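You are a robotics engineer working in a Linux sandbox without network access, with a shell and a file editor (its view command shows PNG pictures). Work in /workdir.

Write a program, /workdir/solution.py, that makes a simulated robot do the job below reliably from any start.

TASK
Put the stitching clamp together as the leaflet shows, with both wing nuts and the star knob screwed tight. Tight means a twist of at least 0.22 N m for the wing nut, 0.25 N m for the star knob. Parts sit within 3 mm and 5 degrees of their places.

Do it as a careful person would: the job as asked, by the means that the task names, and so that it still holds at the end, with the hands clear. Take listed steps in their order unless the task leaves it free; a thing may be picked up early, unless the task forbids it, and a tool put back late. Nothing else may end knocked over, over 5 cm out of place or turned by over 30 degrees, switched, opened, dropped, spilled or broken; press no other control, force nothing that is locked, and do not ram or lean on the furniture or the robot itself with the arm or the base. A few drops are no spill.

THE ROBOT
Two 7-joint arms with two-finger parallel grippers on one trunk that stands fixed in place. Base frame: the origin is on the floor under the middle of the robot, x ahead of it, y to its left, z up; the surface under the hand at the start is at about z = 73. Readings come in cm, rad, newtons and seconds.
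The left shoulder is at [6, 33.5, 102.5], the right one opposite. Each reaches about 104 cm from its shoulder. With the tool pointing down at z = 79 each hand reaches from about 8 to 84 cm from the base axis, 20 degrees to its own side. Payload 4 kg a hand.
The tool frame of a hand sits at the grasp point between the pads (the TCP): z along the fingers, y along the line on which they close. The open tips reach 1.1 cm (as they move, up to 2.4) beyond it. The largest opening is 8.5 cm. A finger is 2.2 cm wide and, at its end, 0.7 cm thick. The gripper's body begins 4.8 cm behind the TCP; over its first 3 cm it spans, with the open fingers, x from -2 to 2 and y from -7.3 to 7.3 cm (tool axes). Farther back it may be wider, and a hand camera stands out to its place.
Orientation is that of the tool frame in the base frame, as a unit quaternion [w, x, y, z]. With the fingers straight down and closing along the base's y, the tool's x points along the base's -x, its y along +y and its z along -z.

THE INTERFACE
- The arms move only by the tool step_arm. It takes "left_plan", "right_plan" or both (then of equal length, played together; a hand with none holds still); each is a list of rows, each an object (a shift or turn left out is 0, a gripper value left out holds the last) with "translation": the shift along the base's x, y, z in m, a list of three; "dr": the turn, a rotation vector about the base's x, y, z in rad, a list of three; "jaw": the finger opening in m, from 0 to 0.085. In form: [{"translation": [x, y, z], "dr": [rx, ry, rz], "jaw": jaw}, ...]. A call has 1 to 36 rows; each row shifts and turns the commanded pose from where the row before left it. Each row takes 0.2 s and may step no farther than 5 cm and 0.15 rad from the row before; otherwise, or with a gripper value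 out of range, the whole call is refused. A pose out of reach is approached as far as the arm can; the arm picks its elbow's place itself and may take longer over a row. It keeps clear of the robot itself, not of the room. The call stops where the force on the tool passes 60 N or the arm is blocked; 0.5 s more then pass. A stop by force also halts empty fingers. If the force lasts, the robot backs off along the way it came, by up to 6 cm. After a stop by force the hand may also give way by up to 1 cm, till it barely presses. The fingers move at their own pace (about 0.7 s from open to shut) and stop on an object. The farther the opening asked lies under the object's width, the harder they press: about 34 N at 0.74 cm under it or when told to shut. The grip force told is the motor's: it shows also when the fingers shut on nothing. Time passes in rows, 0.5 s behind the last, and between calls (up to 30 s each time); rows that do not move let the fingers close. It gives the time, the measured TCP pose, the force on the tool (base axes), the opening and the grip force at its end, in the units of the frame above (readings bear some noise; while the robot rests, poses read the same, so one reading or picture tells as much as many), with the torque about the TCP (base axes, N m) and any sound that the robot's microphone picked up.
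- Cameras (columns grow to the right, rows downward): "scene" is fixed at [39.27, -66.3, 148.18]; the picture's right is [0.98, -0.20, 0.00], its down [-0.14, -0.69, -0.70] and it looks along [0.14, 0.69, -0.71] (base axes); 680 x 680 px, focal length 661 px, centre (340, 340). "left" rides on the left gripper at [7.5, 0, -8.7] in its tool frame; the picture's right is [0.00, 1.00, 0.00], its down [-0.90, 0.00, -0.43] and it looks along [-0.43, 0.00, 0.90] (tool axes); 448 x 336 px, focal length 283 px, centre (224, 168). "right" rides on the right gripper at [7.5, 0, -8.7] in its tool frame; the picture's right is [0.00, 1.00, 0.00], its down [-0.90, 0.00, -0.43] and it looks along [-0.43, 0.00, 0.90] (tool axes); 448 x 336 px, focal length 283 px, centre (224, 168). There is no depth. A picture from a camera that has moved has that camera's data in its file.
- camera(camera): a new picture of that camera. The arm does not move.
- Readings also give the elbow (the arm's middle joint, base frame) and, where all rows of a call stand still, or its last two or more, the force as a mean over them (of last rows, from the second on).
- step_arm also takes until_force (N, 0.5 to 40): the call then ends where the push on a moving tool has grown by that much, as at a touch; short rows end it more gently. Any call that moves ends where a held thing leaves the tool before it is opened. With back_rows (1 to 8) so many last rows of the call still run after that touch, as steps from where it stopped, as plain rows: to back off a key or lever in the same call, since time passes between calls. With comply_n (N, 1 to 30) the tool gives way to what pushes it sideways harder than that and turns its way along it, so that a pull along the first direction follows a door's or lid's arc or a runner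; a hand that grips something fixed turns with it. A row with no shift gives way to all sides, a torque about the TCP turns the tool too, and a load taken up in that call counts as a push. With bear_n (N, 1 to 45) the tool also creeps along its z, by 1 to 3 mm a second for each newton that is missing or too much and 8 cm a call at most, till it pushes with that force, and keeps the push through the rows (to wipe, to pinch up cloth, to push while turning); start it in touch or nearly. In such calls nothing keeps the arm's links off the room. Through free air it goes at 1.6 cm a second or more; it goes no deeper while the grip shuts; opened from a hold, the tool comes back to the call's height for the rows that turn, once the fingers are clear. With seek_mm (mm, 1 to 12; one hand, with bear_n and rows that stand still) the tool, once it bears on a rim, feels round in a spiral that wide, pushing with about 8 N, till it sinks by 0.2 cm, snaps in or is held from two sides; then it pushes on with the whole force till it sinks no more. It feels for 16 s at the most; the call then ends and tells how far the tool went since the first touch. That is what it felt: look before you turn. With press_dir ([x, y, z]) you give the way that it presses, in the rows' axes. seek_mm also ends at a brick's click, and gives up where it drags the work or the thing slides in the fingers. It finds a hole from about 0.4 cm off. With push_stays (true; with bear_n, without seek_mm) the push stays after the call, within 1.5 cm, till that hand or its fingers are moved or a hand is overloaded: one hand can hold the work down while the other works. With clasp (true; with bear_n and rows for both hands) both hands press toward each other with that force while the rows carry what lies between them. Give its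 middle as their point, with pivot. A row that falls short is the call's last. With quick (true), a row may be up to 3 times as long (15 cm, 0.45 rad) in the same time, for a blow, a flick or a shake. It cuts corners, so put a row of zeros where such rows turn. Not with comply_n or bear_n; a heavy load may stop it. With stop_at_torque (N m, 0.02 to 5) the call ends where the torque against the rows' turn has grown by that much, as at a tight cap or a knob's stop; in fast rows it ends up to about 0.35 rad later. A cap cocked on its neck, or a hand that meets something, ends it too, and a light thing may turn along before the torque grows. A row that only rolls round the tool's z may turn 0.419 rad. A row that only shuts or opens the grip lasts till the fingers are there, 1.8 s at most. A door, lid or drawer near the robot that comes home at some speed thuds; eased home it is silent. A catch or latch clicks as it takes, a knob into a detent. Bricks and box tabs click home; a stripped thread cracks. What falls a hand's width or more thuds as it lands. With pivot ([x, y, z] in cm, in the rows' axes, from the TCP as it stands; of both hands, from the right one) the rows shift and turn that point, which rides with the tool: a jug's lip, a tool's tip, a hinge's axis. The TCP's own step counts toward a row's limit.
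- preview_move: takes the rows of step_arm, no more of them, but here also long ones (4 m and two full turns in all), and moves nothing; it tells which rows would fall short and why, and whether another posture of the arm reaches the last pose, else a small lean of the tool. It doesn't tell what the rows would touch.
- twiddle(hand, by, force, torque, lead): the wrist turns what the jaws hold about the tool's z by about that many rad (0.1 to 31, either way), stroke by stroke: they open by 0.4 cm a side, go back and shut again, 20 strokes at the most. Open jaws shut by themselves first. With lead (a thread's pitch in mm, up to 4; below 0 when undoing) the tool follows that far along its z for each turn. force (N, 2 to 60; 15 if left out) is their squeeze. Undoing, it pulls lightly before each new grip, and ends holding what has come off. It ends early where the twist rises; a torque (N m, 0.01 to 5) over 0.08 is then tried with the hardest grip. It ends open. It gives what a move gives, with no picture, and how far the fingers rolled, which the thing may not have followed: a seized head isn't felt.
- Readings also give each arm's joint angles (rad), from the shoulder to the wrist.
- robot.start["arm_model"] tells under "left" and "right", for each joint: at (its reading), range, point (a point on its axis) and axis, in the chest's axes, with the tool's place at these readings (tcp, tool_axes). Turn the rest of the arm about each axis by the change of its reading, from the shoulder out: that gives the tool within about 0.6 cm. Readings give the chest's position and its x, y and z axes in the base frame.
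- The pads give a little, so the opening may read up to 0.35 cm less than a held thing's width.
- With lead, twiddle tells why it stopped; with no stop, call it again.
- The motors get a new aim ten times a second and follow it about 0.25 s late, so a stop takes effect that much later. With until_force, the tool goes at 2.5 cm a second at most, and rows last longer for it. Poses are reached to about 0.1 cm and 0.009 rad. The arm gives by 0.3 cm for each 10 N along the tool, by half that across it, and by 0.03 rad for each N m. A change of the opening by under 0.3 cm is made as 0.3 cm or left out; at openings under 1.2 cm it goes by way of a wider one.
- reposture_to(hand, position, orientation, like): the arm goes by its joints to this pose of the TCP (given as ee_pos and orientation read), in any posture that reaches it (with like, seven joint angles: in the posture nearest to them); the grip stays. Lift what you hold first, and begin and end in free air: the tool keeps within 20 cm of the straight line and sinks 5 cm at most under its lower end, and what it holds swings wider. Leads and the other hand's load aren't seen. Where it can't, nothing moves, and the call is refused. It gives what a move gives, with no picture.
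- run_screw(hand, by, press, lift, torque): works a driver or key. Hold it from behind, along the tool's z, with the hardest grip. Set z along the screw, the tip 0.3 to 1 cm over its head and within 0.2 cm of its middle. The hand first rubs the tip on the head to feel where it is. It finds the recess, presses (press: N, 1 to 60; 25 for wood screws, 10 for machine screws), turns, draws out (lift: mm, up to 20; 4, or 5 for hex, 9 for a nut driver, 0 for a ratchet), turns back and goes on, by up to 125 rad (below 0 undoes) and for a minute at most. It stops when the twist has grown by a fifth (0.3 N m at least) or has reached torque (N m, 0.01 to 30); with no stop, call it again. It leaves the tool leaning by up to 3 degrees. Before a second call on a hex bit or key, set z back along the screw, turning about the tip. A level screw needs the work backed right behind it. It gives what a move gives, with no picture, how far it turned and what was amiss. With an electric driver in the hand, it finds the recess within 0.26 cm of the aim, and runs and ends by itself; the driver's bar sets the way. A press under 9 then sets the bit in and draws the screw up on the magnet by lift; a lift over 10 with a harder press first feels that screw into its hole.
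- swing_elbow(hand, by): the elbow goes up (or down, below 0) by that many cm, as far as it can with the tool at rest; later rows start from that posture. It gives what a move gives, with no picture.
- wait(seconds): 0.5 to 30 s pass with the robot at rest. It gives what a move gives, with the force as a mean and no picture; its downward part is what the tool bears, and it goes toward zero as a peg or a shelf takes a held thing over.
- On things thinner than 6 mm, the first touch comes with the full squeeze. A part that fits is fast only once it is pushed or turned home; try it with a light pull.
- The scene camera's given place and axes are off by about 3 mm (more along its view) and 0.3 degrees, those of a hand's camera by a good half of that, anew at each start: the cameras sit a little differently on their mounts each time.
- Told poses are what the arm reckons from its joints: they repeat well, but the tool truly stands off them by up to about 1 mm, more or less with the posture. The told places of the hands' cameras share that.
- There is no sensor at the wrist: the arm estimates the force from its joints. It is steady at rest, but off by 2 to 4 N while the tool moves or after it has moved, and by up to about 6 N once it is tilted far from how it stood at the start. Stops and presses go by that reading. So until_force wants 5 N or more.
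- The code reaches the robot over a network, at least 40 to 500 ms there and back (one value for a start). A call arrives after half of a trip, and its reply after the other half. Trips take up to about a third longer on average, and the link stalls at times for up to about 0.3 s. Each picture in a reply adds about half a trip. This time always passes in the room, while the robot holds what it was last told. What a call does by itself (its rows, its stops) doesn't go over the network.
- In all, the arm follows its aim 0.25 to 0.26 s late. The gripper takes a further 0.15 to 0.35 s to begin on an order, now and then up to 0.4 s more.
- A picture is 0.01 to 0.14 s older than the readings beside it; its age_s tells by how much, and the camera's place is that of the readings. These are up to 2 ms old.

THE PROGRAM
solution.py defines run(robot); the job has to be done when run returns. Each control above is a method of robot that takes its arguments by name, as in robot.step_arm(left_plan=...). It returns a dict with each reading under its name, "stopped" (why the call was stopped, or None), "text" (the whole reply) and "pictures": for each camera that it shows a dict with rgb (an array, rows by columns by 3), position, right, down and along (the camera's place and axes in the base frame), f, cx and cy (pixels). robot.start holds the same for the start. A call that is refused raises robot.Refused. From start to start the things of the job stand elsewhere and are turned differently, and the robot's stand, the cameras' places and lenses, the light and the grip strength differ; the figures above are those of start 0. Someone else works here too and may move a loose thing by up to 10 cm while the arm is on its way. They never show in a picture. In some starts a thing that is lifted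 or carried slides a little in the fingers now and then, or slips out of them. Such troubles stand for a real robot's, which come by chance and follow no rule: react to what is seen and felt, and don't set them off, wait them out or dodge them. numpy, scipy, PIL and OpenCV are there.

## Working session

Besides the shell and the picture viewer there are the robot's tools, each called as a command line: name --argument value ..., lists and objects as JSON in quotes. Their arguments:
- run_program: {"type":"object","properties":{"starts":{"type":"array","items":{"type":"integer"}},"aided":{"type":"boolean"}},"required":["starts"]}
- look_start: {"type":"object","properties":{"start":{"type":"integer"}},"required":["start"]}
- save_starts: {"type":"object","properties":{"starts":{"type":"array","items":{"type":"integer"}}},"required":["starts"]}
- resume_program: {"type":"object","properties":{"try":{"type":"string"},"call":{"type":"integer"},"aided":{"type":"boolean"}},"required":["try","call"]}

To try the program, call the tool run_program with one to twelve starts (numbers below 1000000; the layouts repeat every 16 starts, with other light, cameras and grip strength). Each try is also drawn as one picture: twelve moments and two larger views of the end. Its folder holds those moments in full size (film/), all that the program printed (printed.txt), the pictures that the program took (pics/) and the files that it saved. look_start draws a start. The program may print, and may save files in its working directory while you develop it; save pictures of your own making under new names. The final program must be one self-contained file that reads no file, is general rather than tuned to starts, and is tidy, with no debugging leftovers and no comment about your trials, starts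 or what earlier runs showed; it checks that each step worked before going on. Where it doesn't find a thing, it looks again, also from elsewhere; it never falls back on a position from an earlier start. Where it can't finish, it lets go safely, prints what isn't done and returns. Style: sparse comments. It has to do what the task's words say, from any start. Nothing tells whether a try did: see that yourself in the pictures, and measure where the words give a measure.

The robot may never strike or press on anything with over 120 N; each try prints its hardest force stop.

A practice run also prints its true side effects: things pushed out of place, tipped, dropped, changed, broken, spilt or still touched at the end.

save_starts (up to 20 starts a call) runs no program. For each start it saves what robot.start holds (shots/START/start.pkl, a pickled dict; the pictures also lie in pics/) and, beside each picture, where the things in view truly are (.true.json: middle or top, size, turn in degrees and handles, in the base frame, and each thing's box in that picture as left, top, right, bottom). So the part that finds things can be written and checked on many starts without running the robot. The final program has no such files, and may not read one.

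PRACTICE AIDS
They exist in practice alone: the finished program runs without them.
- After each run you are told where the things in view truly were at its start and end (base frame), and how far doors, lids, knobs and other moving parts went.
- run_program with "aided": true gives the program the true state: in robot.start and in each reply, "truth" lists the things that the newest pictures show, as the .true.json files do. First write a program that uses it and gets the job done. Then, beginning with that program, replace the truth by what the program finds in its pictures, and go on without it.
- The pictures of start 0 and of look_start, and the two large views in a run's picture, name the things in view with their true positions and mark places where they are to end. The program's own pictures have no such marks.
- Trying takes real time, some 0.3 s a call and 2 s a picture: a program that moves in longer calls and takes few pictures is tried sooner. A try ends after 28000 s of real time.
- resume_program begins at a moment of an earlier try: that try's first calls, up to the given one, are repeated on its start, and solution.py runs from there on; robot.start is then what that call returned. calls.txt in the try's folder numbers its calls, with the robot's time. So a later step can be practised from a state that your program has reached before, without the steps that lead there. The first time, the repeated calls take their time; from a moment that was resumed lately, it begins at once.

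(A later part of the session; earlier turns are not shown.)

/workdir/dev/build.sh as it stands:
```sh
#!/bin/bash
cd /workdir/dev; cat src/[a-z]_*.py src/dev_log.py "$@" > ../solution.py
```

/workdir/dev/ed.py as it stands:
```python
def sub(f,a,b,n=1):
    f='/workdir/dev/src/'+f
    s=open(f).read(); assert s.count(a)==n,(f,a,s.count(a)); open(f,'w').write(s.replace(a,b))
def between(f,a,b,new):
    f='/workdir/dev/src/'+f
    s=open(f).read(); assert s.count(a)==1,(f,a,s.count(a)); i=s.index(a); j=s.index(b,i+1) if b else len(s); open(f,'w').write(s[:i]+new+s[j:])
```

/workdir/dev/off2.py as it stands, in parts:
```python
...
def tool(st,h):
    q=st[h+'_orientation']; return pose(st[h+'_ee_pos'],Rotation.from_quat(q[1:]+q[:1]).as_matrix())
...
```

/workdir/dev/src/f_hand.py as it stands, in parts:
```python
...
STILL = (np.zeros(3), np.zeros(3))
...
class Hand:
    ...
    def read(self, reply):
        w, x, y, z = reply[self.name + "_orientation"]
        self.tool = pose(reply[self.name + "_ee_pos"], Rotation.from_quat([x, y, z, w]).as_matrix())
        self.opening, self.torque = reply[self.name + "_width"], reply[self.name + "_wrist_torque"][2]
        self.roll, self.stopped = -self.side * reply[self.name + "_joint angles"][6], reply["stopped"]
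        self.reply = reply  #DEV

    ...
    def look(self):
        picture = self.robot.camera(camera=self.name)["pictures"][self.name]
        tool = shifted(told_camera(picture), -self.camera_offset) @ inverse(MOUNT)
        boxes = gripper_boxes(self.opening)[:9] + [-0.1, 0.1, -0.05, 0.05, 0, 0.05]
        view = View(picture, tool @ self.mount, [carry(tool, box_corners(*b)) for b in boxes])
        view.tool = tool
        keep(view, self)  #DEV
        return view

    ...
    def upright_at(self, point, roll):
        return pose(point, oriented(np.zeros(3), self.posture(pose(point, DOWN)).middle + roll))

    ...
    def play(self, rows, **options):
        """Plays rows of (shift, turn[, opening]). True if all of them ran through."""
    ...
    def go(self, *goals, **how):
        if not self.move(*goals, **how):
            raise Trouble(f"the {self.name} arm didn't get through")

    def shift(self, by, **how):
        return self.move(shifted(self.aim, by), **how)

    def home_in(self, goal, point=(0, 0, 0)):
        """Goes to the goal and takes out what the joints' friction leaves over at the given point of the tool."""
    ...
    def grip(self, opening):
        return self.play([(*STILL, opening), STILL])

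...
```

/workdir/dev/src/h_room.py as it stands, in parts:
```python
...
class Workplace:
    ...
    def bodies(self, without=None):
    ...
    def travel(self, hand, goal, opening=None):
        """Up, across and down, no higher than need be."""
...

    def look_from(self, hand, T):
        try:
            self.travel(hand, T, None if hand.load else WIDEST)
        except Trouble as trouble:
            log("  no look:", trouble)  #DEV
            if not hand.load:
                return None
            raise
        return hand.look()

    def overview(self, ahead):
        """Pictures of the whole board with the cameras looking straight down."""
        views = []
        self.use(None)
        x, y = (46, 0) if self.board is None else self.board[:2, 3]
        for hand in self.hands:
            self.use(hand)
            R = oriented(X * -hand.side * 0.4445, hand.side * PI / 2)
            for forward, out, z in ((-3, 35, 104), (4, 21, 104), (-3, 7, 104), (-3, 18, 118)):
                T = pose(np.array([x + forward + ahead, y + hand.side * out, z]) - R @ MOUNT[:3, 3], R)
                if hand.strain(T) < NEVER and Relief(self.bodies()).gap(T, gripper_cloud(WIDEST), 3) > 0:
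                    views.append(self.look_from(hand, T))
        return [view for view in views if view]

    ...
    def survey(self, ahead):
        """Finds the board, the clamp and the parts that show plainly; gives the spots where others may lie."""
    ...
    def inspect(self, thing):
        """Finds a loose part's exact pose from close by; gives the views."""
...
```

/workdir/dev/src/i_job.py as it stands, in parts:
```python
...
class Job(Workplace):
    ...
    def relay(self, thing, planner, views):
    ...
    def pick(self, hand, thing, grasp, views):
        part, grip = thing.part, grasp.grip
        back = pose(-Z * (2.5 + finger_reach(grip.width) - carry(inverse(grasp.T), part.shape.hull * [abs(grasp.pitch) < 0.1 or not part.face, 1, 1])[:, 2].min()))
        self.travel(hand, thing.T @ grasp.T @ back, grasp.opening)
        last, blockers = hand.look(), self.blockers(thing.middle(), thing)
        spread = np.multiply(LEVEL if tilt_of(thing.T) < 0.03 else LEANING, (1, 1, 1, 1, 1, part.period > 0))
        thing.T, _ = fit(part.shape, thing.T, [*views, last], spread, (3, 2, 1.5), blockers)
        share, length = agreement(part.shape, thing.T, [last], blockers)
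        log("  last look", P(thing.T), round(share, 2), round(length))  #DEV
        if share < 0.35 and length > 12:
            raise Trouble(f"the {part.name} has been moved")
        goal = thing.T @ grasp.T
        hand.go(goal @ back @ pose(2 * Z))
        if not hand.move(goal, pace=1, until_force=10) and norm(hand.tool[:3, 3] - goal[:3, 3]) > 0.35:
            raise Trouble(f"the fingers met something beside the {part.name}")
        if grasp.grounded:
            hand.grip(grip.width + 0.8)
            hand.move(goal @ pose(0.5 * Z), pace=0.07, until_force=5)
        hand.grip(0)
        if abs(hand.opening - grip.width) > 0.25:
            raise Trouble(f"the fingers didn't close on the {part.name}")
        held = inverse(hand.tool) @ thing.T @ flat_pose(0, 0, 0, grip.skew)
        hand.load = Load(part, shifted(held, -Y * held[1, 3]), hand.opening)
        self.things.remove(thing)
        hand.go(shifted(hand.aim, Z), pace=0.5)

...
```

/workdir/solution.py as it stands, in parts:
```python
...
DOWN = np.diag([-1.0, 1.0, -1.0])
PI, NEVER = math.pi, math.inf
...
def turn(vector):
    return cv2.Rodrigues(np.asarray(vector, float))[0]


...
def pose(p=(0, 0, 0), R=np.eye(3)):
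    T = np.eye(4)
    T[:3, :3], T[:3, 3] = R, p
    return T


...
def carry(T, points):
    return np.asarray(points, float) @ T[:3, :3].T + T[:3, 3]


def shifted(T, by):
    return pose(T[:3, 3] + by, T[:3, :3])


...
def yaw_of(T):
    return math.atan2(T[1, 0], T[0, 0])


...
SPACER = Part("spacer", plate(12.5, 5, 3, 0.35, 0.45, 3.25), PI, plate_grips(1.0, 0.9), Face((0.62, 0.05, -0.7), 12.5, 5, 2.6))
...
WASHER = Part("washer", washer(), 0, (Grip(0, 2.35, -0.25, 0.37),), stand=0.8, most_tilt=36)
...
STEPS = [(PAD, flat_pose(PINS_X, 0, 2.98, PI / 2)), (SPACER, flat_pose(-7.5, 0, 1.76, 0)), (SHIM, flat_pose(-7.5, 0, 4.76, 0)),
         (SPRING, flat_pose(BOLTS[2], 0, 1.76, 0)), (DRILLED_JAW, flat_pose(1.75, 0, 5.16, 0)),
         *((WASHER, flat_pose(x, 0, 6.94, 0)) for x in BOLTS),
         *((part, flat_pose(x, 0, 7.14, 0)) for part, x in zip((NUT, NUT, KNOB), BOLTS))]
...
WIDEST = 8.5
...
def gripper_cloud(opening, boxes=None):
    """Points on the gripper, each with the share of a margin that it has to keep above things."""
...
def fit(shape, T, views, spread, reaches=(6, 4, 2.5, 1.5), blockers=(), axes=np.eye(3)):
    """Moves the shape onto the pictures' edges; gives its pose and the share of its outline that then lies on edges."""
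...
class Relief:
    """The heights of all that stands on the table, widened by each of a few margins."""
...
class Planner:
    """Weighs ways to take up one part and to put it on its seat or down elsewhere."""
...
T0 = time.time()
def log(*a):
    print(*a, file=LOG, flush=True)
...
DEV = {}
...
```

View /workdir/v/a.png

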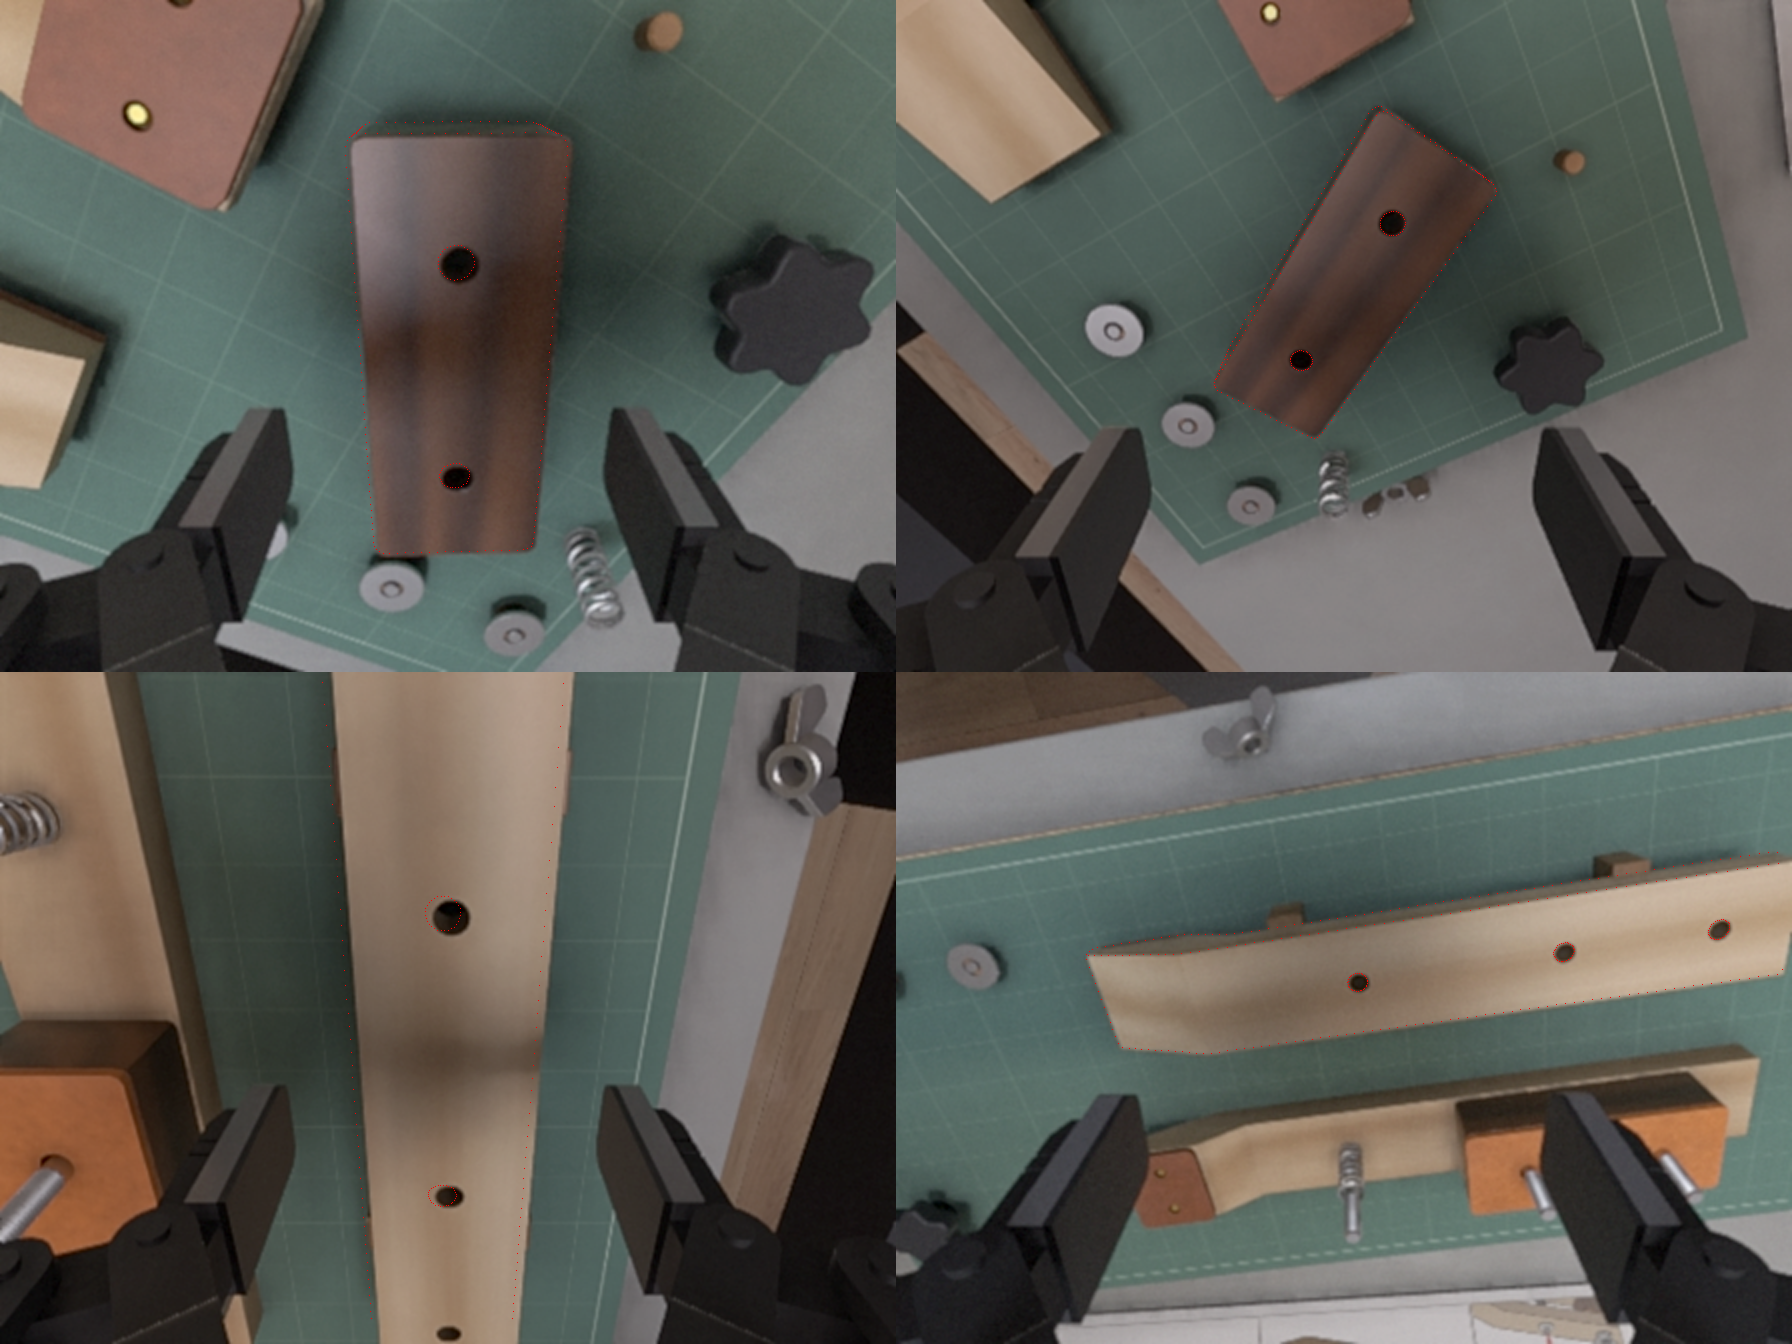

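```bash
cd /workdir; for d in 015_start1 015_start5 015_start6 015_start2; do echo == $d; grep -m1 -A12 "way jaw pad" runs/$d/log.txt | cut -c1-260; done; grep -h -m1 -A7 "way jaw pad" runs/014_start*/log.txt | cut -c1-200 | grep -v view
```

```text
== 015_start1
  way jaw pad 1.1 left pitch 0.0 Grip(yaw=0, width=4.3, tips=0.08, spare=0.05, cost=0, along=0, skew=0) 6.3 [51.63 -10.19 77.48 y178.9 t0.0]
      79.7 l n12 [38.79 31.82 80.37] e[-0.05  0.02 -0.01] roll -1.04/-1.54 q6 0.51/0.45 ez139 w6.32 0.0 F[0.9 1.3 0.8] Tz0.09   
      view 14
  last look [38.81 31.80 75.29 y89.0 t0.0] 0.77 112
      81.4 l n2 [38.75 31.81 78.38] e[-0.06  0.01  0.  ] roll -1.00/-1.53 q6 0.44/0.38 ez138 w6.32 0.0 F[0.5 1.4 2.1] Tz0.15   
      82.7 l n2 [38.76 31.82 77.48] e[-0.05  0.02 -0.08] roll -0.98/-1.53 q6 0.41/0.35 ez137 w6.32 0.0 F[2.  0.8 1.3] Tz0.14 {'until_force': 10}  
      85.0 l n2 [38.77 31.83 77.5 ] e[-0.04  0.03 -0.06] roll -0.98/-1.53 q6 0.41/0.35 ez137 w4.28 31.5 F[2.  1.  1.2] Tz0.14   
      86.4 l n3 [38.73 31.85 78.51] e[-0.08  0.05 -0.05] roll -1.00/-1.53 q6 0.44/0.38 ez138 w4.28 31.3 F[2.1 1.3 0. ] Tz0.02   
      88.7 l n19 [38.74 31.83 88.5 ] e[-10.41  37.99   5.31] roll -0.72/-0.71 q6 0.73/0.73 ez143 w0.0 24.7 F[1.  0.2 0.4] Tz0.25  stopped in row 6 (left hand): the held thing left the tool; the commanded p {'heard': 'thud'}
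  no look: the jaw pad slipped out of the fingers
== 015_start5
  way jaw pad 1.3 right pitch 0.0 Grip(yaw=0, width=4.3, tips=0.08, spare=0.05, cost=0, along=0, skew=0) 6.3 [51.80 -19.79 77.48 y0.7 t0.0]
      74.3 r n8 [37.61 21.62 80.31] e[ 0.01  0.02 -0.08] roll 0.47/0.55 q6 1.09/1.10 ez126 w6.33 0.0 F[-0.3 -2.1  1.1] Tz0.02   
      view 17
  last look [37.59 21.59 75.30 y90.9 t0.1] 0.83 113
      75.4 r n2 [37.58 21.62 78.33] e[-0.    0.03 -0.06] roll 0.46/0.55 q6 1.05/1.07 ez125 w6.33 0.0 F[ 0.   0.3 -0.9] Tz-0.01   
      76.5 r n2 [37.57 21.6  77.5 ] e[-0.01  0.01 -0.07] roll 0.46/0.55 q6 1.04/1.05 ez124 w6.33 0.1 F[ 0.   0.2 -0.9] Tz0.17 {'until_force': 10}  
      78.5 r n2 [37.62 21.65 77.54] e[ 0.04  0.06 -0.03] roll 0.46/0.55 q6 1.04/1.05 ez124 w4.29 43.1 F[-0.1 -0.1 -0.4] Tz0.09   
      79.7 r n3 [37.63 21.68 78.56] e[ 0.05  0.09 -0.01] roll 0.46/0.55 q6 1.06/1.07 ez125 w4.29 43.3 F[-2.2  1.2  0.1] Tz-0.19   
      83.4 r n18 [ 48.94 -14.76  88.53] e[-0.36  1.07  5.31] roll 0.12/-0.36 q6 1.02/0.92 ez136 w0.99 1.8 F[-2.6  1.2  1. ] Tz-0.05  stopped in row 15 (right hand): the held thing left the tool; the commanded {'heard': 'thud'}
  no look: the jaw pad slipped out of the fingers
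== 015_start6
  way jaw pad 1.1 left pitch 0.0 Grip(yaw=0, width=4.3, tips=0.08, spare=0.05, cost=0, along=0, skew=0) 6.3 [46.61 -4.76 77.48 y-179.6 t0.0]
      102.0 l n12 [32.89 37.06 80.43] e[-0.03 -0.02  0.04] roll -0.84/-1.70 q6 0.50/0.33 ez139 w6.34 0.0 F[ 0.  -0.9 -1.5] Tz0.05   
      view 14
  last look [32.90 37.08 75.30 y90.1 t0.1] 0.85 112
      103.5 l n2 [32.89 37.11 78.36] e[-0.01  0.03 -0.02] roll -0.74/-1.70 q6 0.42/0.24 ez138 w6.34 0.0 F[-0.3 -0.8 -0.1] Tz0.23   
      104.7 l n2 [32.86 37.08 77.57] e[-0.04  0.    0.01] roll -0.70/-1.70 q6 0.39/0.21 ez137 w6.34 0.0 F[-1.5  0.   0.8] Tz0.06 {'until_force': 10}  
      107.0 l n2 [32.87 37.09 77.58] e[-0.03  0.01  0.02] roll -0.70/-1.70 q6 0.39/0.21 ez137 w4.29 25.0 F[-1.5  0.   0.8] Tz0.04   
      108.3 l n3 [32.89 37.1  78.58] e[-0.01  0.02  0.02] roll -0.75/-1.70 q6 0.43/0.25 ez138 w4.29 25.0 F[-1.9  0.  -0.5] Tz-0.02   
      113.3 l n19 [44.06 -0.83 83.22] e[-0.02 -0.05 -0.04] roll 0.77/0.73 q6 0.87/0.88 ez135 w4.29 24.9 F[ 0.3 -0.5 -0.2] Tz0.3   
      view 15
  held [0.03 0.00 -0.00 y-0.0 t0.2] 0.73 slid [0.12 -0.00 -0.13 y-0.2 t0.7] 0.77
      115.2 l n3 [44.05 -8.82 83.22] e[-0.07 -0.04 -0.04] roll 0.86/0.84 q6 1.00/1.00 ez131 w4.29 25.1 F[-2.3 -0.1  0.1] Tz0.16   
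      view 16
== 015_start2
  way jaw pad 1.0 left pitch 0.0 Grip(yaw=0, width=4.3, tips=0.08, spare=0.05, cost=0, along=0, skew=0) 6.3 [46.50 -14.68 77.48 y179.8 t0.0]
      62.6 l n12 [33.07 27.09 80.47] e[-0.    0.03  0.08] roll -0.59/-1.34 q6 0.47/0.35 ez139 w6.31 0.0 F[ 0.9 -1.8  0.5] Tz-0.13   
      view 11
  last look [33.07 27.08 75.32 y89.8 t0.0] 0.91 112
      64.0 l n2 [33.02 27.1  78.49] e[-0.05  0.02  0.09] roll -0.50/-1.33 q6 0.39/0.27 ez138 w6.31 0.0 F[-1.1 -1.2 -0.1] Tz-0.08   
      65.3 l n2 [33.02 27.09 77.68] e[-0.05  0.01  0.1 ] roll -0.46/-1.34 q6 0.36/0.24 ez138 w6.31 0.0 F[ 0.6 -2.3  0.7] Tz-0.15 {'until_force': 10}  
      67.3 l n2 [33.03 27.09 77.69] e[-0.04  0.01  0.11] roll -0.46/-1.34 q6 0.36/0.24 ez138 w4.29 26.5 F[ 0.5 -2.2  0.7] Tz-0.12   
      68.6 l n3 [33.03 27.09 78.63] e[-0.04  0.01  0.05] roll -0.51/-1.34 q6 0.40/0.28 ez138 w4.29 27.4 F[ 0.2 -0.1 -1.8] Tz-0.07   
      73.5 l n19 [ 44.05 -10.61  83.39] e[0.04 0.06 0.04] roll 0.80/0.85 q6 1.03/1.04 ez131 w4.29 26.6 F[-0.7 -1.5 -0.1] Tz-0.2   
      view 12
  held [0.05 0.01 -0.00 y-0.4 t0.1] 0.81 slid [0.08 0.01 -0.04 y-0.4 t0.4] 0.82
      75.3 l n3 [ 43.99 -18.6   83.39] e[0.02 0.07 0.04] roll 0.89/0.93 q6 1.21/1.22 ez126 w4.29 26.7 F[ 0.2 -0.9  0.1] Tz0.01   
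      view 13
  way jaw pad 1.7 left pitch 0.25 Grip(yaw=0, width=4.3, tips=0, spare=0.12, cost=0, along=0, skew=0) 6.3 [60.72 -12.31 77.48 y-178.9 t0.0]
      64.7 l n12 [46.25 30.01 80.29] e[-0.03 -0.1   0.  ] roll -1.09/-2.03 q6 0.65/0.61 ez132 w6.31 0.0 F[-1.  -0.9 -0.2] Tz-0.11   
  last look [46.35 29.14 75.31 y90.9 t0.0] 0.71 116
      66.0 l n2 [46.27 29.56 78.27] e[-0.07 -0.08 -0.09] roll -1.06/-2.07 q6 0.59/0.56 ez131 w6.31 0.1 F[-1.8 -0.4  1.6] Tz0.21   
      67.2 l n2 [46.24 29.36 77.47] e[-0.1  -0.08 -0.09] roll -1.05/-2.08 q6 0.56/0.54 ez131 w6.31 0.0 F[-1.7  0.   1.5] Tz0.19 {'until_force': 10}  
      69.2 l n2 [46.29 29.38 77.51] e[-0.05 -0.06 -0.05] roll -1.05/-2.07 q6 0.58/0.55 ez131 w4.28 34.1 F[-2.2 -0.4  0.7] Tz-0.14   
      70.5 l n3 [46.29 29.39 78.52] e[-0.05 -0.05 -0.04] roll -1.06/-2.04 q6 0.60/0.57 ez131 w4.28 34.1 F[-0.9  0.2  0.6] Tz-0.2   
--
  way jaw pad 1.0 left pitch 0.0 Grip(yaw=0, width=4.3, tips=0, spare=0.12, cost=0, along=0, skew=0) 6.3 [53.39 19.65 77.48 y-179.2 t0.0]
      74.1 l n12 [41.5  34.05 80.44] e[-0.03 -0.01  0.05] roll -1.05/-1.58 q6 0.57/0.50 ez138 w6.34 0.0 F[-0.5 -1.   1.4] Tz0.09   
  last look [41.50 34.06 75.30 y90.2 t0.1] 0.91 112
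      76.0 l n2 [41.49 34.02 78.43] e[-0.01 -0.04  0.04] roll -1.01/-1.58 q6 0.51/0.43 ez137 w6.34 0.0 F[ 0.2 -1.9  1. ] Tz0.34   
      77.5 l n2 [41.48 34.09 77.52] e[-0.02  0.03  0.03] roll -0.99/-1.58 q6 0.48/0.40 ez136 w6.34 0.1 F[ 0.3 -1.   0.6] Tz0.08 {'until_force': 10}  
      79.7 l n2 [41.49 34.09 77.54] e[-0.01  0.03  0.05] roll -0.99/-1.58 q6 0.48/0.40 ez136 w4.29 36.0 F[ 0.3 -1.   0.6] Tz0.08   
      81.2 l n3 [41.44 34.08 78.55] e[-0.06  0.02  0.06] roll -1.01/-1.58 q6 0.51/0.43 ez137 w4.29 35.5 F[-0.1 -0.8 -1. ] Tz-0.04   
--
  way jaw pad 1.1 left pitch 0.0 Grip(yaw=0, width=4.3, tips=0, spare=0.12, cost=0, along=0, skew=0) 6.3 [51.02 -8.64 77.48 y178.9 t0.0]
      56.7 l n12 [38.33 33.24 80.39] e[ 0.01 -0.04  0.  ] roll -0.93/-1.57 q6 0.54/0.44 ez138 w6.34 0.1 F[1.3 0.  0.8] Tz-0.07   
  last look [38.33 33.32 75.31 y89.0 t0.1] 0.65 112
      57.8 l n2 [38.33 33.27 78.36] e[ 0.   -0.04 -0.04] roll -0.87/-1.56 q6 0.47/0.37 ez137 w6.34 0.0 F[0.7 0.6 0.8] Tz0.06   
      58.9 l n2 [38.32 33.31 77.46] e[-0.01 -0.   -0.04] roll -0.84/-1.57 q6 0.45/0.34 ez137 w6.34 0.1 F[-0.4  0.   0.4] Tz-0.02 {'until_force': 10}  
      60.9 l n2 [38.32 33.31 77.47] e[-0.01 -0.   -0.03] roll -0.84/-1.56 q6 0.45/0.33 ez137 w4.28 19.4 F[-0.2 -0.3  0.3] Tz-0.02   
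      62.0 l n3 [38.35 33.27 78.48] e[ 0.02 -0.04 -0.02] roll -0.87/-1.56 q6 0.48/0.37 ez137 w4.28 20.1 F[ 0.3  0.8 -0.9] Tz-0.02   
--
  way jaw pad 0.9 left pitch 0.0 Grip(yaw=0, width=4.3, tips=0, spare=0.12, cost=0, along=0, skew=0) 6.3 [45.58 6.28 77.48 y174.8 t0.0]
      71.4 l n10 [28.03 17.11 80.32] e[-0.02  0.08 -0.07] roll -0.55/-0.93 q6 0.37/0.35 ez141 w6.32 0.1 F[0.3 0.6 1.4] Tz0.09   
  last look [28.05 17.03 75.30 y89.9 t0.0] 0.51 112
      72.9 l n2 [28.04 17.08 78.35] e[-0.01  0.05 -0.04] roll -0.50/-0.94 q6 0.28/0.26 ez139 w6.32 0.1 F[-0.8  0.5  2.9] Tz0.06   
      74.2 l n2 [28.06 17.09 77.48] e[ 0.01  0.06 -0.01] roll -0.48/-0.94 q6 0.24/0.23 ez139 w6.32 0.1 F[0.1 0.4 2.1] Tz0.12 {'until_force': 10}  
      76.4 l n2 [28.08 17.08 77.5 ] e[0.03 0.05 0.01] roll -0.48/-0.93 q6 0.24/0.22 ez139 w4.32 42.7 F[0.1 0.3 2.2] Tz0.11   
      77.8 l n3 [28.05 17.05 78.52] e[0.   0.02 0.03] roll -0.50/-0.94 q6 0.29/0.27 ez140 w4.32 43.5 F[0.4 0.  1.3] Tz0.0   
```

```bash
cd /workdir; grep -n "didn't close" runs/015*/log.txt | head; f=$(grep -l "didn't close on the washer" runs/015*/log.txt | head -1); grep -m1 -B22 "didn't close on the washer" $f | cut -c1-250; cat dev/e9.py | head -60
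```

```text
runs/015_start2/log.txt:323:TROUBLE the fingers didn't close on the washer
runs/015_start2/log.txt:376:TROUBLE the fingers didn't close on the washer
runs/015_start2/log.txt:450:TROUBLE the fingers didn't close on the washer
runs/015_start2/log.txt:503:TROUBLE the fingers didn't close on the washer
runs/015_start2/log.txt:556:TROUBLE the fingers didn't close on the washer
runs/015_start2/log.txt:609:TROUBLE the fingers didn't close on the washer
      341.5 r n7 [ 39.42 -20.49  78.12] e[ 0.09  0.02 -0.03] roll 0.15/-0.33 q6 0.47/0.43 ez137 w2.35 26.2 F[ 1.3  0.  -1. ] Tz0.18   
      343.5 r n9 [ 39.39 -20.45  76.91] e[0.06 0.06 0.76] roll 0.17/-0.34 q6 0.44/0.40 ez136 w2.35 26.9 F[-0.5  1.9  0.5] Tz0.0 {'until_force': 5} stopped in row 7 (right hand): the force on the tool changed by as much as  
      344.6 r n2 [ 39.41 -20.46  77.04] e[ 0.02 -0.01  0.03] roll 0.17/-0.33 q6 0.44/0.40 ez137 w2.35 27.0 F[-0.1  1.5 -0.9] Tz-0.08   
      346.1 r n2 [ 39.4  -20.46  77.03] e[ 0.01 -0.01  0.02] roll 0.17/-0.33 q6 0.44/0.40 ez137 w3.56 0.2 F[ 0.   1.5 -0.9] Tz-0.08   
      347.4 r n3 [ 39.36 -20.47  83.03] e[-0.03 -0.02  0.02] roll 0.05/-0.34 q6 0.62/0.59 ez140 w3.56 0.2 F[-1.2 -2.  -0.7] Tz0.02   
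      350.1 r n8 [ 39.27 -20.5   85.06] e[ 0.02  0.   -0.02] roll 1.10/2.00 q6 0.98/0.66 ez133 w8.51 0.1 F[-0.7  0.2 -2.5] Tz0.0   
      view 60
      352.6 r n6 [ 39.3  -20.45  85.09] e[0.05 0.05 0.01] roll 0.16/-0.00 q6 0.66/0.66 ez141 w8.51 0.1 F[-0.6  0.7  0.3] Tz0.1   
      view 61
      355.1 r n6 [ 39.28 -20.51  85.1 ] e[ 0.03 -0.01  0.02] roll -0.85/-2.02 q6 1.31/0.66 ez124 w8.51 0.0 F[ 0.6  1.  -0.3] Tz0.11   
      view 62
  inspect washer [39.32 -20.45 74.50 y-30.4 t0.0] 0.91
    preview right every row is in reach
  way washer 1.6 right pitch 0.0 Grip(yaw=0, width=2.35, tips=-0.25, spare=0.37, cost=0, along=0, skew=0) 4.3 [46.57 4.50 81.51 y59.8 t0.0]
      358.9 r n9 [ 39.35 -20.45  79.58] e[ 0.03  0.   -0.01] roll 0.17/0.17 q6 0.46/0.47 ez139 w4.31 0.0 F[-0.3  0.8 -0.2] Tz0.11   
      view 63
  last look [39.31 -20.45 74.51 y-0.0 t0.0] 0.89 72
      360.3 r n2 [ 39.28 -20.47  77.54] e[-0.04 -0.02 -0.05] roll 0.17/0.16 q6 0.39/0.41 ez137 w4.31 0.0 F[-0.1  0.1 -1.4] Tz0.11   
      361.5 r n2 [ 39.34 -20.46  76.93] e[ 0.02 -0.01  0.  ] roll 0.17/0.16 q6 0.38/0.39 ez137 w4.31 0.1 F[ 1.6  0.9 -2.4] Tz0.18 {'until_force': 10}  
      362.9 r n2 [ 39.34 -20.46  76.94] e[ 0.02 -0.01  0.01] roll 0.17/0.16 q6 0.38/0.39 ez137 w3.12 0.1 F[ 1.7  1.  -2.4] Tz0.17   
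      364.8 r n9 [ 39.33 -20.42  76.85] e[0.01 0.03 0.42] roll 0.17/0.16 q6 0.37/0.38 ez137 w3.12 0.1 F[ 1.3  0.6 -1.7] Tz0.13 {'until_force': 5} stopped in row 6 (right hand): the force on the tool changed by as much as  
      366.6 r n2 [ 39.38 -20.46  77.1 ] e[ 0.05 -0.04  0.25] roll 0.17/0.16 q6 0.38/0.39 ez137 w0.0 16.7 F[1.8 0.5 2.5] Tz0.05   
TROUBLE the fingers didn't close on the washer

def down(p,yaw): return pose(p,turn(Z*yaw)@DOWN)
FLAT=[.3,.3,.3,.01,.01,.1]
def run(robot):
    H={}
    for n,(m,o,sh) in {'left': ([[-0.00131, -0.9027, -0.43026, 7.42058], [1.0, -0.00203, 0.00121, 0.05282], [-0.00197, -0.43026, 0.9027, -8.78493], [0.0, 0.0, 0.0, 1.0]], [0.1774, 0.0374, -0.095], [5.84, 33.51, 102.47]), 'right': ([[-0.00089, -0.90283, -0.42999, 7.49136], [1.0, -0.00165, 0.00139, -0.0643], [-0.00197, -0.42999, 0.90283, -8.74966], [0.0, 0.0, 0.0, 1.0]], [0.08, 0.1298, 0.0701], [5.98, -33.54, 102.47])}.items():
        h=H[n]=Hand.__new__(Hand); h.robot,h.name,h.side=robot,n,1 if n=='left' else -1
        h.read(robot.start); h.aim=h.tool; h.mount,h.camera_offset,h.shoulder=map(np.array,(m,o,sh))
    L,R=H['left'],H['right']; base=flat_pose(51.26,6.22,74.56,math.radians(-91))

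    base=flat_pose(51.2,6.2,74.56,math.radians(-91.4))
    def tr():
        h.look(); log('TRUTH',[(t['name'][:6],t['centre'],t['yaw']) for t in h.last_look['truth'] if t['name'] in('wing nut','bolted clamp jaw','star knob') and t['centre'][2]>77])
    def roll(a,dz=0,step=.41):
        n=math.ceil(abs(a)/step); return [(Z*dz/n,Z*a/n)]*n
    def tail(): log('   TEXT',h.reply['text'][h.reply['text'].find('chest axes')+70:][:300])
    R.grip(4.6,0); R.shift(Z*6)
    Rt=turn(base[:3,1]*0.7*1)@turn(Z*yaw_of(base))@DOWN
    log(Rt)
    hold=pose(carry(base,[13.5,0,6.6]),Rt)
    R.move(pose([*hold[:2,3],90],R.aim[:3,:3]),opening=7); R.move(shifted(hold,Z*6)); R.look(); R.move(hold,pace=1,until_force=10); R.grip(4.8)
    h=L; at=carry(base,[BOLTS[1],0,7.14+2.4+.6]); g=down(at,math.pi)
    h.move(shifted(g,Z*8),opening=4.6); tr(); h.home_in(shifted(g,Z*3)); h.move(shifted(g,Z*.02),pace=1,until_force=10); h.grip(0); tr()
    for k in range(3):
        if k: h.play([(*STILL,4.6)]+roll(math.pi)+[(*STILL,0)])
        ok=h.play(roll(-math.pi,-.05),stop_at_torque=.55)
        log('stroke',k,h.stopped,h.torque,h.heading(h.tool)[1])
    done=False
    for j in range(2):
        h.play([(*STILL,4.6)]+roll(math.pi)+[(*STILL,0)])
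        for k in range(24):
            h.play(roll(-math.pi/24)+[STILL]); log('step',j,k,h.torque,h.force,round(math.degrees(h.heading(h.tool)[1]),1),round(h.heading(h.tool)[1]-h.heading(h.aim)[1],4),h.opening,h.stopped); tail()
            if k%3==0 or h.torque[2]>.3: tr()
            if abs(h.torque[2])>1.5 or h.opening>2.7 or h.stopped: done=True; break
        if done: break
    h.grip(4.6,2); log(h.torque); h.shift(Z*6); tr()
    log('real',time.time()-T0)
```

```bash
cd /workdir/dev; python3 - <<'E'
from ed import *
sub('h_room.py','''    def look_from(self, hand, T):
        try:
            self.travel(hand, T, None if hand.load else WIDEST)
        except Trouble as trouble:
            log("  no look:", trouble)  #DEV
            if not hand.load:
                return None
            raise
        return hand.look()
''','''    def look_from(self, hand, T):
        with contextlib.suppress(Trouble):
            self.travel(hand, T, WIDEST)
            return hand.look()
        log("  no look")  #DEV
''')
sub('i_job.py','''                    views.append(self.look_from(hand, T))
''','''                    self.travel(hand, T)
                    views.append(hand.look())
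''')
sub('f_hand.py','        view.tool = tool\n','        view.tool, view.hand = tool, self\n')
sub('i_job.py','''fit(part.shape, thing.T, [*views, last], spread, (3, 2, 1.5), blockers)''','''fit(part.shape, thing.T, [v for v in views if v.hand is hand] + [last], spread, blockers=blockers)''')
E
cat > e10.py <<'E'

def run(robot):
    job = Job(robot)
    job.survey(0)
    # profile of the fingertip on the spacer
    sp = next(t for t in job.things if t.part is SPACER)
    views = job.inspect(sp); h = views[0].hand
    def tool_on(T, z, yawadd=0):
        opts = [pose([*T[:2,3], z], turn(Z*(yaw_of(T)+a+yawadd))@DOWN) for a in (0, PI)]
        return min(opts, key=h.strain)
    top = sp.T[2,3]+3
    job.travel(h, tool_on(sp.T, top+5), 4.0)
    h.go(tool_on(sp.T, top+2.23+0.4))
    h.shift(-Z*0.8, pace=0.05, until_force=6)
    z0 = h.tool[2,3]; log("TOUCH top", z0-2.23, top)
    for dz in (0.0,-0.1,-0.2,-0.3):
        h.go(tool_on(sp.T, z0+dz)); log("PRESS", dz, h.tool[2,3]-z0, h.reply[h.name+'_force'])
    h.shift(Z*1); h.grip(6.0)
    for d in (0.5,0.3,0.25,0.2,0.15,0.1,0.05,0.0):
        h.go(tool_on(sp.T, z0-2.23+2.08-d+0.6), tool_on(sp.T, z0-2.23+2.08-d)); z1=h.tool[2,3]
        h.grip(0); log("DEPTH", d, round(z0-2.23+2.08-z1,2), "w", h.opening, "rise", round(h.tool[2,3]-z1,2)); h.grip(6.0)
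    h.shift(Z*6)
    w = [t for t in job.things if t.part is WASHER][0]
    seat = job.base @ STEPS[5][1]
    job.relay(w, Planner(job.hands, WASHER, Relief(job.bodies(w)), seat), job.inspect(w))
    def attempt(name, fn, pitch=0.0, roll=0.0):
        nonlocal h
        views = job.inspect(w); h = views[0].hand
        T = h.upright_at(w.T[:3,3], 0)
        T = T @ pose((0,0,0), turn(Y*pitch) @ turn(X*roll)) 
        corner = np.array([-math.copysign(0.85, pitch) if pitch else 0, 0, 2.36])
        goal = T @ pose(-corner)
        low = carry(goal, gripper_cloud(3.1, 2)[:, :3])[:,2].min()
        goal = shifted(goal, Z*(w.T[2,3]+0.3-low))
        job.travel(h, shifted(goal, Z*2), 3.1); h.home_in(goal)
        fn(h); z=h.tool[2,3]; wd=h.opening
        h.shift(Z*1.5, pace=0.5); v=h.look()
        ok = h.opening > 2
        log("RESULT", name, "z", round(z-goal[2,3]+0.3,2), "w", wd, h.opening, "OK" if ok else "no")
        if ok: h.shift(-Z*1.35, pace=0.5)
        h.grip(3.6); h.shift(Z*5)
    def touch(h): h.shift(-Z*0.9, pace=0.07, until_force=5)
    def A(h): touch(h); h.grip(2.05)
    def B(n, to):
        def f(h): touch(h); h.play([STILL]*4+[(*STILL,to)]+[STILL]*3, bear_n=n); h.aim=h.tool
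        return f
    def C(d, to):
        def f(h): touch(h); h.shift(-Z*d); h.grip(to)
        return f
    for name, fn, p, r in (("light",A,0,0),("bear10",B(10,0),0,0),("bear25",B(25,0),0,0),("bear10 light",B(10,2.0),0,0),("press.3",C(.3,0),0,0),
                           ("pitch.3",C(0,0),.3,0),("pitch.7",C(0,0),.7,0),("pitch.7 bear",B(10,0),.7,0),("roll.1",C(0,0),0,.1)):
        try: attempt(name, fn, p, r)
        except Trouble as t: log("TROUBLE", name, t)
    log("END real", time.time()-T0)
E
./build.sh e10.py; python3 -c "import ast;ast.parse(open('/workdir/solution.py').read())"
```

```text
(no output)
```

run_program --starts '[4]'

```text
start 4: the program ran to its end; ended at 341 s after 205 calls; force stops 0; side effects: none; picture: runs/016_start4/film.png
truly, at the start (base frame, cm): bolted clamp jaw middle [51.4, 6.3, 78.6], turned -91.0 degrees; spacer block middle [59.9, 34.2, 76.0], turned -76.0 degrees; leather shim middle [47.3, 33.1, 75.5], turned -91.0 degrees; jaw pad middle [38.3, 33.3, 75.5], turned -91.0 degrees; clamp spring middle [33.4, -22.8, 76.2], turned -3.0 degrees; drilled clamp jaw middle [40.4, 6.8, 77.0], turned -91.0 degrees; clamp washer middle [37.5, -15.2, 75.4], turned -91.0 degrees; clamp washer middle [37.4, -20.7, 75.4], turned -91.0 degrees; wing nut middle [43.1, -25.5, 75.5], turned -18.0 degrees; wing nut middle [32.3, -8.3, 75.5], turned -146.0 degrees; star knob middle [59.3, -5.7, 75.7], turned 109.0 degrees; stitching clamp leaflet middle [77.9, -1.8, 86.3], turned -91.0 degrees; stitching clamp work board middle [47.3, 5.6, 74.9], turned -91.0 degrees
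truly, at the end (base frame, cm): bolted clamp jaw middle [51.4, 6.3, 78.6], turned -91.0 degrees; spacer block middle [59.6, 32.3, 76.0], turned -150.0 degrees; leather shim middle [47.3, 33.1, 75.5], turned -91.0 degrees; jaw pad middle [38.3, 33.3, 75.5], turned -91.0 degrees; clamp spring middle [33.4, -22.8, 76.2], turned -3.0 degrees; drilled clamp jaw middle [40.4, 6.8, 77.0], turned -91.0 degrees; clamp washer middle [44.9, -16.7, 74.6], turned -123.0 degrees; clamp washer middle [37.4, -20.7, 75.4], turned -91.0 degrees; clamp washer middle [37.3, -26.2, 75.4], turned -91.0 degrees; wing nut middle [43.1, -25.5, 75.5], turned -18.0 degrees; wing nut middle [32.3, -8.3, 75.5], turned -146.0 degrees; stitching clamp work board middle [47.3, 5.6, 74.9], turned -91.0 degrees; stitching clamp leaflet middle [77.9, -1.8, 86.3], turned -91.0 degrees
```

```bash
cd /workdir; grep -E "TOUCH|PRESS|DEPTH|RESULT|TROUBLE|END|inspect" runs/016_start4/log.txt; grep -B6 "RESULT bear" runs/016_start4/log.txt | cut -c1-220; grep -A14 "inspect spacer" runs/016_start4/log.txt | cut -c1-200
```

```text
  inspect spacer [59.84 34.25 74.50 y-75.7 t0.1] 0.78
TOUCH top 77.58 77.49580924715782
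PRESS 0.0 -0.01999999999999602 [0.7, 0.6, 0.6]
PRESS -0.1 -0.01999999999999602 [0.9, 0.6, 2.8]
PRESS -0.2 -0.030000000000001137 [0.6, 0.9, 4.7]
PRESS -0.3 -0.04000000000000625 [1.0, 1.4, 6.5]
DEPTH 0.5 0.57 w 5.0 rise 0.01
DEPTH 0.3 0.33 w 5.0 rise 0.01
DEPTH 0.25 0.31 w 5.0 rise 0.0
DEPTH 0.2 0.23 w 0.0 rise 0.5
DEPTH 0.15 0.31 w 0.0 rise 0.57
DEPTH 0.1 0.27 w 0.0 rise 0.55
DEPTH 0.05 0.29 w 0.0 rise 0.56
DEPTH 0.0 0.26 w 0.0 rise 0.52
  inspect washer [37.56 -15.18 75.30 y0.2 t0.0] 0.92
  inspect washer [45.03 -16.98 74.50 y-29.9 t0.0] 0.92
RESULT light z 0.3 w 1.87 2.12 OK
  inspect washer [45.04 -17.00 74.50 y-0.0 t0.0] 0.93
RESULT bear10 z 0.29 w 0.0 0.0 no
  inspect washer [45.11 -17.05 74.51 y0.2 t0.0] 0.9
RESULT bear25 z 0.26 w 0.0 0.0 no
  inspect washer [45.01 -16.93 74.51 y0.4 t0.0] 0.92
RESULT bear10 light z 0.1 w 2.2 1.8 no
  inspect washer [44.97 -16.93 74.51 y0.2 t0.0] 0.89
RESULT press.3 z 0.27 w 0.0 0.0 no
  inspect washer [44.95 -16.91 74.52 y0.5 t0.0] 0.89
RESULT pitch.3 z 0.09 w 2.27 2.27 OK
  inspect washer [44.97 -16.89 74.52 y0.4 t0.0] 0.89
TROUBLE pitch.7 the right arm didn't get through
  inspect washer [44.94 -16.89 74.52 y-0.2 t0.0] 0.91
TROUBLE pitch.7 bear the right arm didn't get through
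  inspect washer [44.95 -16.92 74.52 y0.1 t0.0] 0.9
RESULT roll.1 z 0.08 w 0.0 0.0 no
END real 413.92909932136536
      192.9 r n8 [ 44.96 -16.99  79.08] e[-0.08  0.01 -0.04] roll 0.12/0.00 q6 0.58/0.58 ez136 w3.1 0.1 F[1.7 0.3 1.6] Tz0.05   
      193.8 r n2 [ 45.03 -17.02  77.07] e[-0.01 -0.02 -0.05] roll 0.13/0.01 q6 0.52/0.53 ez135 w3.1 0.1 F[1.8 0.3 1. ] Tz-0.25   
      195.9 r n14 [ 44.99 -17.    76.86] e[-0.05  0.    0.64] roll 0.13/0.01 q6 0.52/0.52 ez135 w3.1 0.4 F[1.5 0.5 2.5] Tz0.08 {'until_force': 5} stopped in row 7 (right hand): the force on the tool changed by as much as
      198.6 r n8 [ 45.19 -16.85  77.11] e[0.2  0.15 0.25] roll 0.13/0.01 q6 0.52/0.53 ez135 w0.0 10.8 F[1.4 0.1 9.6] Tz-0.05 {'bear_n': 10}  
      199.7 r n4 [ 45.01 -16.99  78.1 ] e[-0.18 -0.14 -0.51] roll 0.12/0.01 q6 0.54/0.55 ez136 w0.0 16.2 F[ 0.6 -0.4  0.7] Tz-0.1  stopped in row 4 (right hand): the held thing left the tool; the commanded  
      view 22
RESULT bear10 z 0.29 w 0.0 0.0 no
--
      212.0 r n8 [ 45.12 -17.08  79.14] e[ 0.01 -0.03  0.02] roll 0.14/-0.00 q6 0.58/0.59 ez136 w3.13 0.0 F[-1.2  0.7  2.1] Tz0.16   
      212.9 r n2 [ 45.13 -17.08  77.12] e[ 0.02 -0.03 -0.  ] roll 0.15/-0.00 q6 0.53/0.53 ez135 w3.13 0.0 F[-0.6  0.1  1.6] Tz-0.15   
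      215.1 r n14 [ 45.12 -17.08  76.86] e[ 0.01 -0.03  0.64] roll 0.15/-0.00 q6 0.52/0.53 ez135 w3.13 0.1 F[ 1.  -0.3  2.2] Tz-0.02 {'until_force': 5} stopped in row 8 (right hand): the force on the tool changed by as m
      222.1 r n8 [ 45.46 -17.05  77.08] e[0.34 0.03 0.22] roll 0.14/-0.01 q6 0.52/0.53 ez135 w0.0 10.1 F[-0.3 -2.9 25.2] Tz-0.22 {'bear_n': 25}  
      223.3 r n4 [ 45.09 -17.04  77.49] e[-0.37  0.01 -1.09] roll 0.15/0.00 q6 0.54/0.54 ez135 w0.0 13.7 F[0.6 0.2 1.7] Tz0.07  stopped in row 4 (right hand): the held thing left the tool; the commanded  
      view 26
RESULT bear25 z 0.26 w 0.0 0.0 no
--
      237.7 r n3 [ 44.97 -16.84  77.17] e[0.01 0.04 0.02] roll 0.17/-0.00 q6 0.52/0.53 ez135 w3.17 0.0 F[-0.2 -1.4  1. ] Tz0.07   
      238.8 r n3 [ 44.98 -17.    77.07] e[-0.01 -0.03 -0.03] roll 0.16/-0.02 q6 0.54/0.54 ez135 w3.17 0.0 F[-0.3  2.   1. ] Tz0.01   
      240.9 r n14 [ 44.99 -17.01  76.86] e[-0.   -0.04  0.66] roll 0.16/-0.02 q6 0.53/0.53 ez135 w3.17 0.6 F[-1.   1.2  1.3] Tz-0.1 {'until_force': 5} stopped in row 8 (right hand): the force on the tool changed by as mu
      243.4 r n8 [ 45.02 -16.91  76.92] e[0.03 0.1  0.06] roll 0.16/-0.01 q6 0.52/0.52 ez135 w2.2 3.3 F[-2.1 -0.1 10.4] Tz-0.13 {'bear_n': 10}  
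      244.5 r n4 [ 44.95 -16.98  77.9 ] e[-0.07 -0.07 -0.52] roll 0.16/-0.00 q6 0.55/0.55 ez136 w1.8 0.0 F[-2.2 -0.1 -0.6] Tz-0.04  stopped in row 4 (right hand): the held thing left the tool; the commanded  
      view 30
RESULT bear10 light z 0.1 w 2.2 1.8 no
  inspect spacer [59.84 34.25 74.50 y-75.7 t0.1] 0.78
      59.3 l n3 [59.87 34.22 82.49] e[ 0.03 -0.03 -0.01] roll 0.98/1.80 q6 1.47/0.92 ez117 w4.0 0.1 F[-0.2 -0.4 -0.1] Tz-0.01   
      60.3 l n2 [59.9  34.25 80.04] e[ 0.06 -0.   -0.09] roll 0.97/1.80 q6 1.44/0.86 ez116 w4.0 0.0 F[ 0.3 -1.1  1. ] Tz0.0   
      63.9 l n17 [59.92 34.21 79.81] e[ 0.08 -0.04  0.48] roll 0.97/1.80 q6 1.43/0.86 ez116 w3.96 0.0 F[-1.1 -1.2  1.4] Tz-0.03 {'until_force': 6} stopped in row 15 (left hand): the force on the tool 
TOUCH top 77.58 77.49580924715782
      64.9 l n2 [59.87 34.29 79.79] e[ 0.03  0.04 -0.02] roll 0.97/1.81 q6 1.42/0.85 ez116 w4.0 0.1 F[0.7 0.6 0.6] Tz0.03   
PRESS 0.0 -0.01999999999999602 [0.7, 0.6, 0.6]
      65.8 l n2 [59.88 34.29 79.79] e[0.04 0.04 0.08] roll 0.97/1.81 q6 1.42/0.85 ez116 w4.0 0.0 F[0.9 0.6 2.8] Tz0.03   
PRESS -0.1 -0.01999999999999602 [0.9, 0.6, 2.8]
      66.8 l n2 [59.89 34.29 79.78] e[0.05 0.04 0.17] roll 0.97/1.81 q6 1.42/0.85 ez116 w4.0 0.9 F[0.6 0.9 4.7] Tz0.02   
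PRESS -0.2 -0.030000000000001137 [0.6, 0.9, 4.7]
      67.7 l n2 [59.86 34.28 79.77] e[0.02 0.03 0.26] roll 0.97/1.81 q6 1.42/0.85 ez116 w4.0 0.4 F[1.  1.4 6.5] Tz0.0   
PRESS -0.3 -0.04000000000000625 [1.0, 1.4, 6.5]
      68.7 l n2 [59.83 34.3  80.49] e[-0.01  0.05 -0.02] roll 0.98/1.81 q6 1.42/0.86 ez116 w4.0 0.0 F[0.6 0.2 0.1] Tz-0.01   
      70.0 l n2 [59.81 34.29 80.46] e[-0.03  0.04 -0.05] roll 0.97/1.81 q6 1.42/0.86 ez116 w6.01 0.1 F[0.9 0.4 0.1] Tz-0.06   
```

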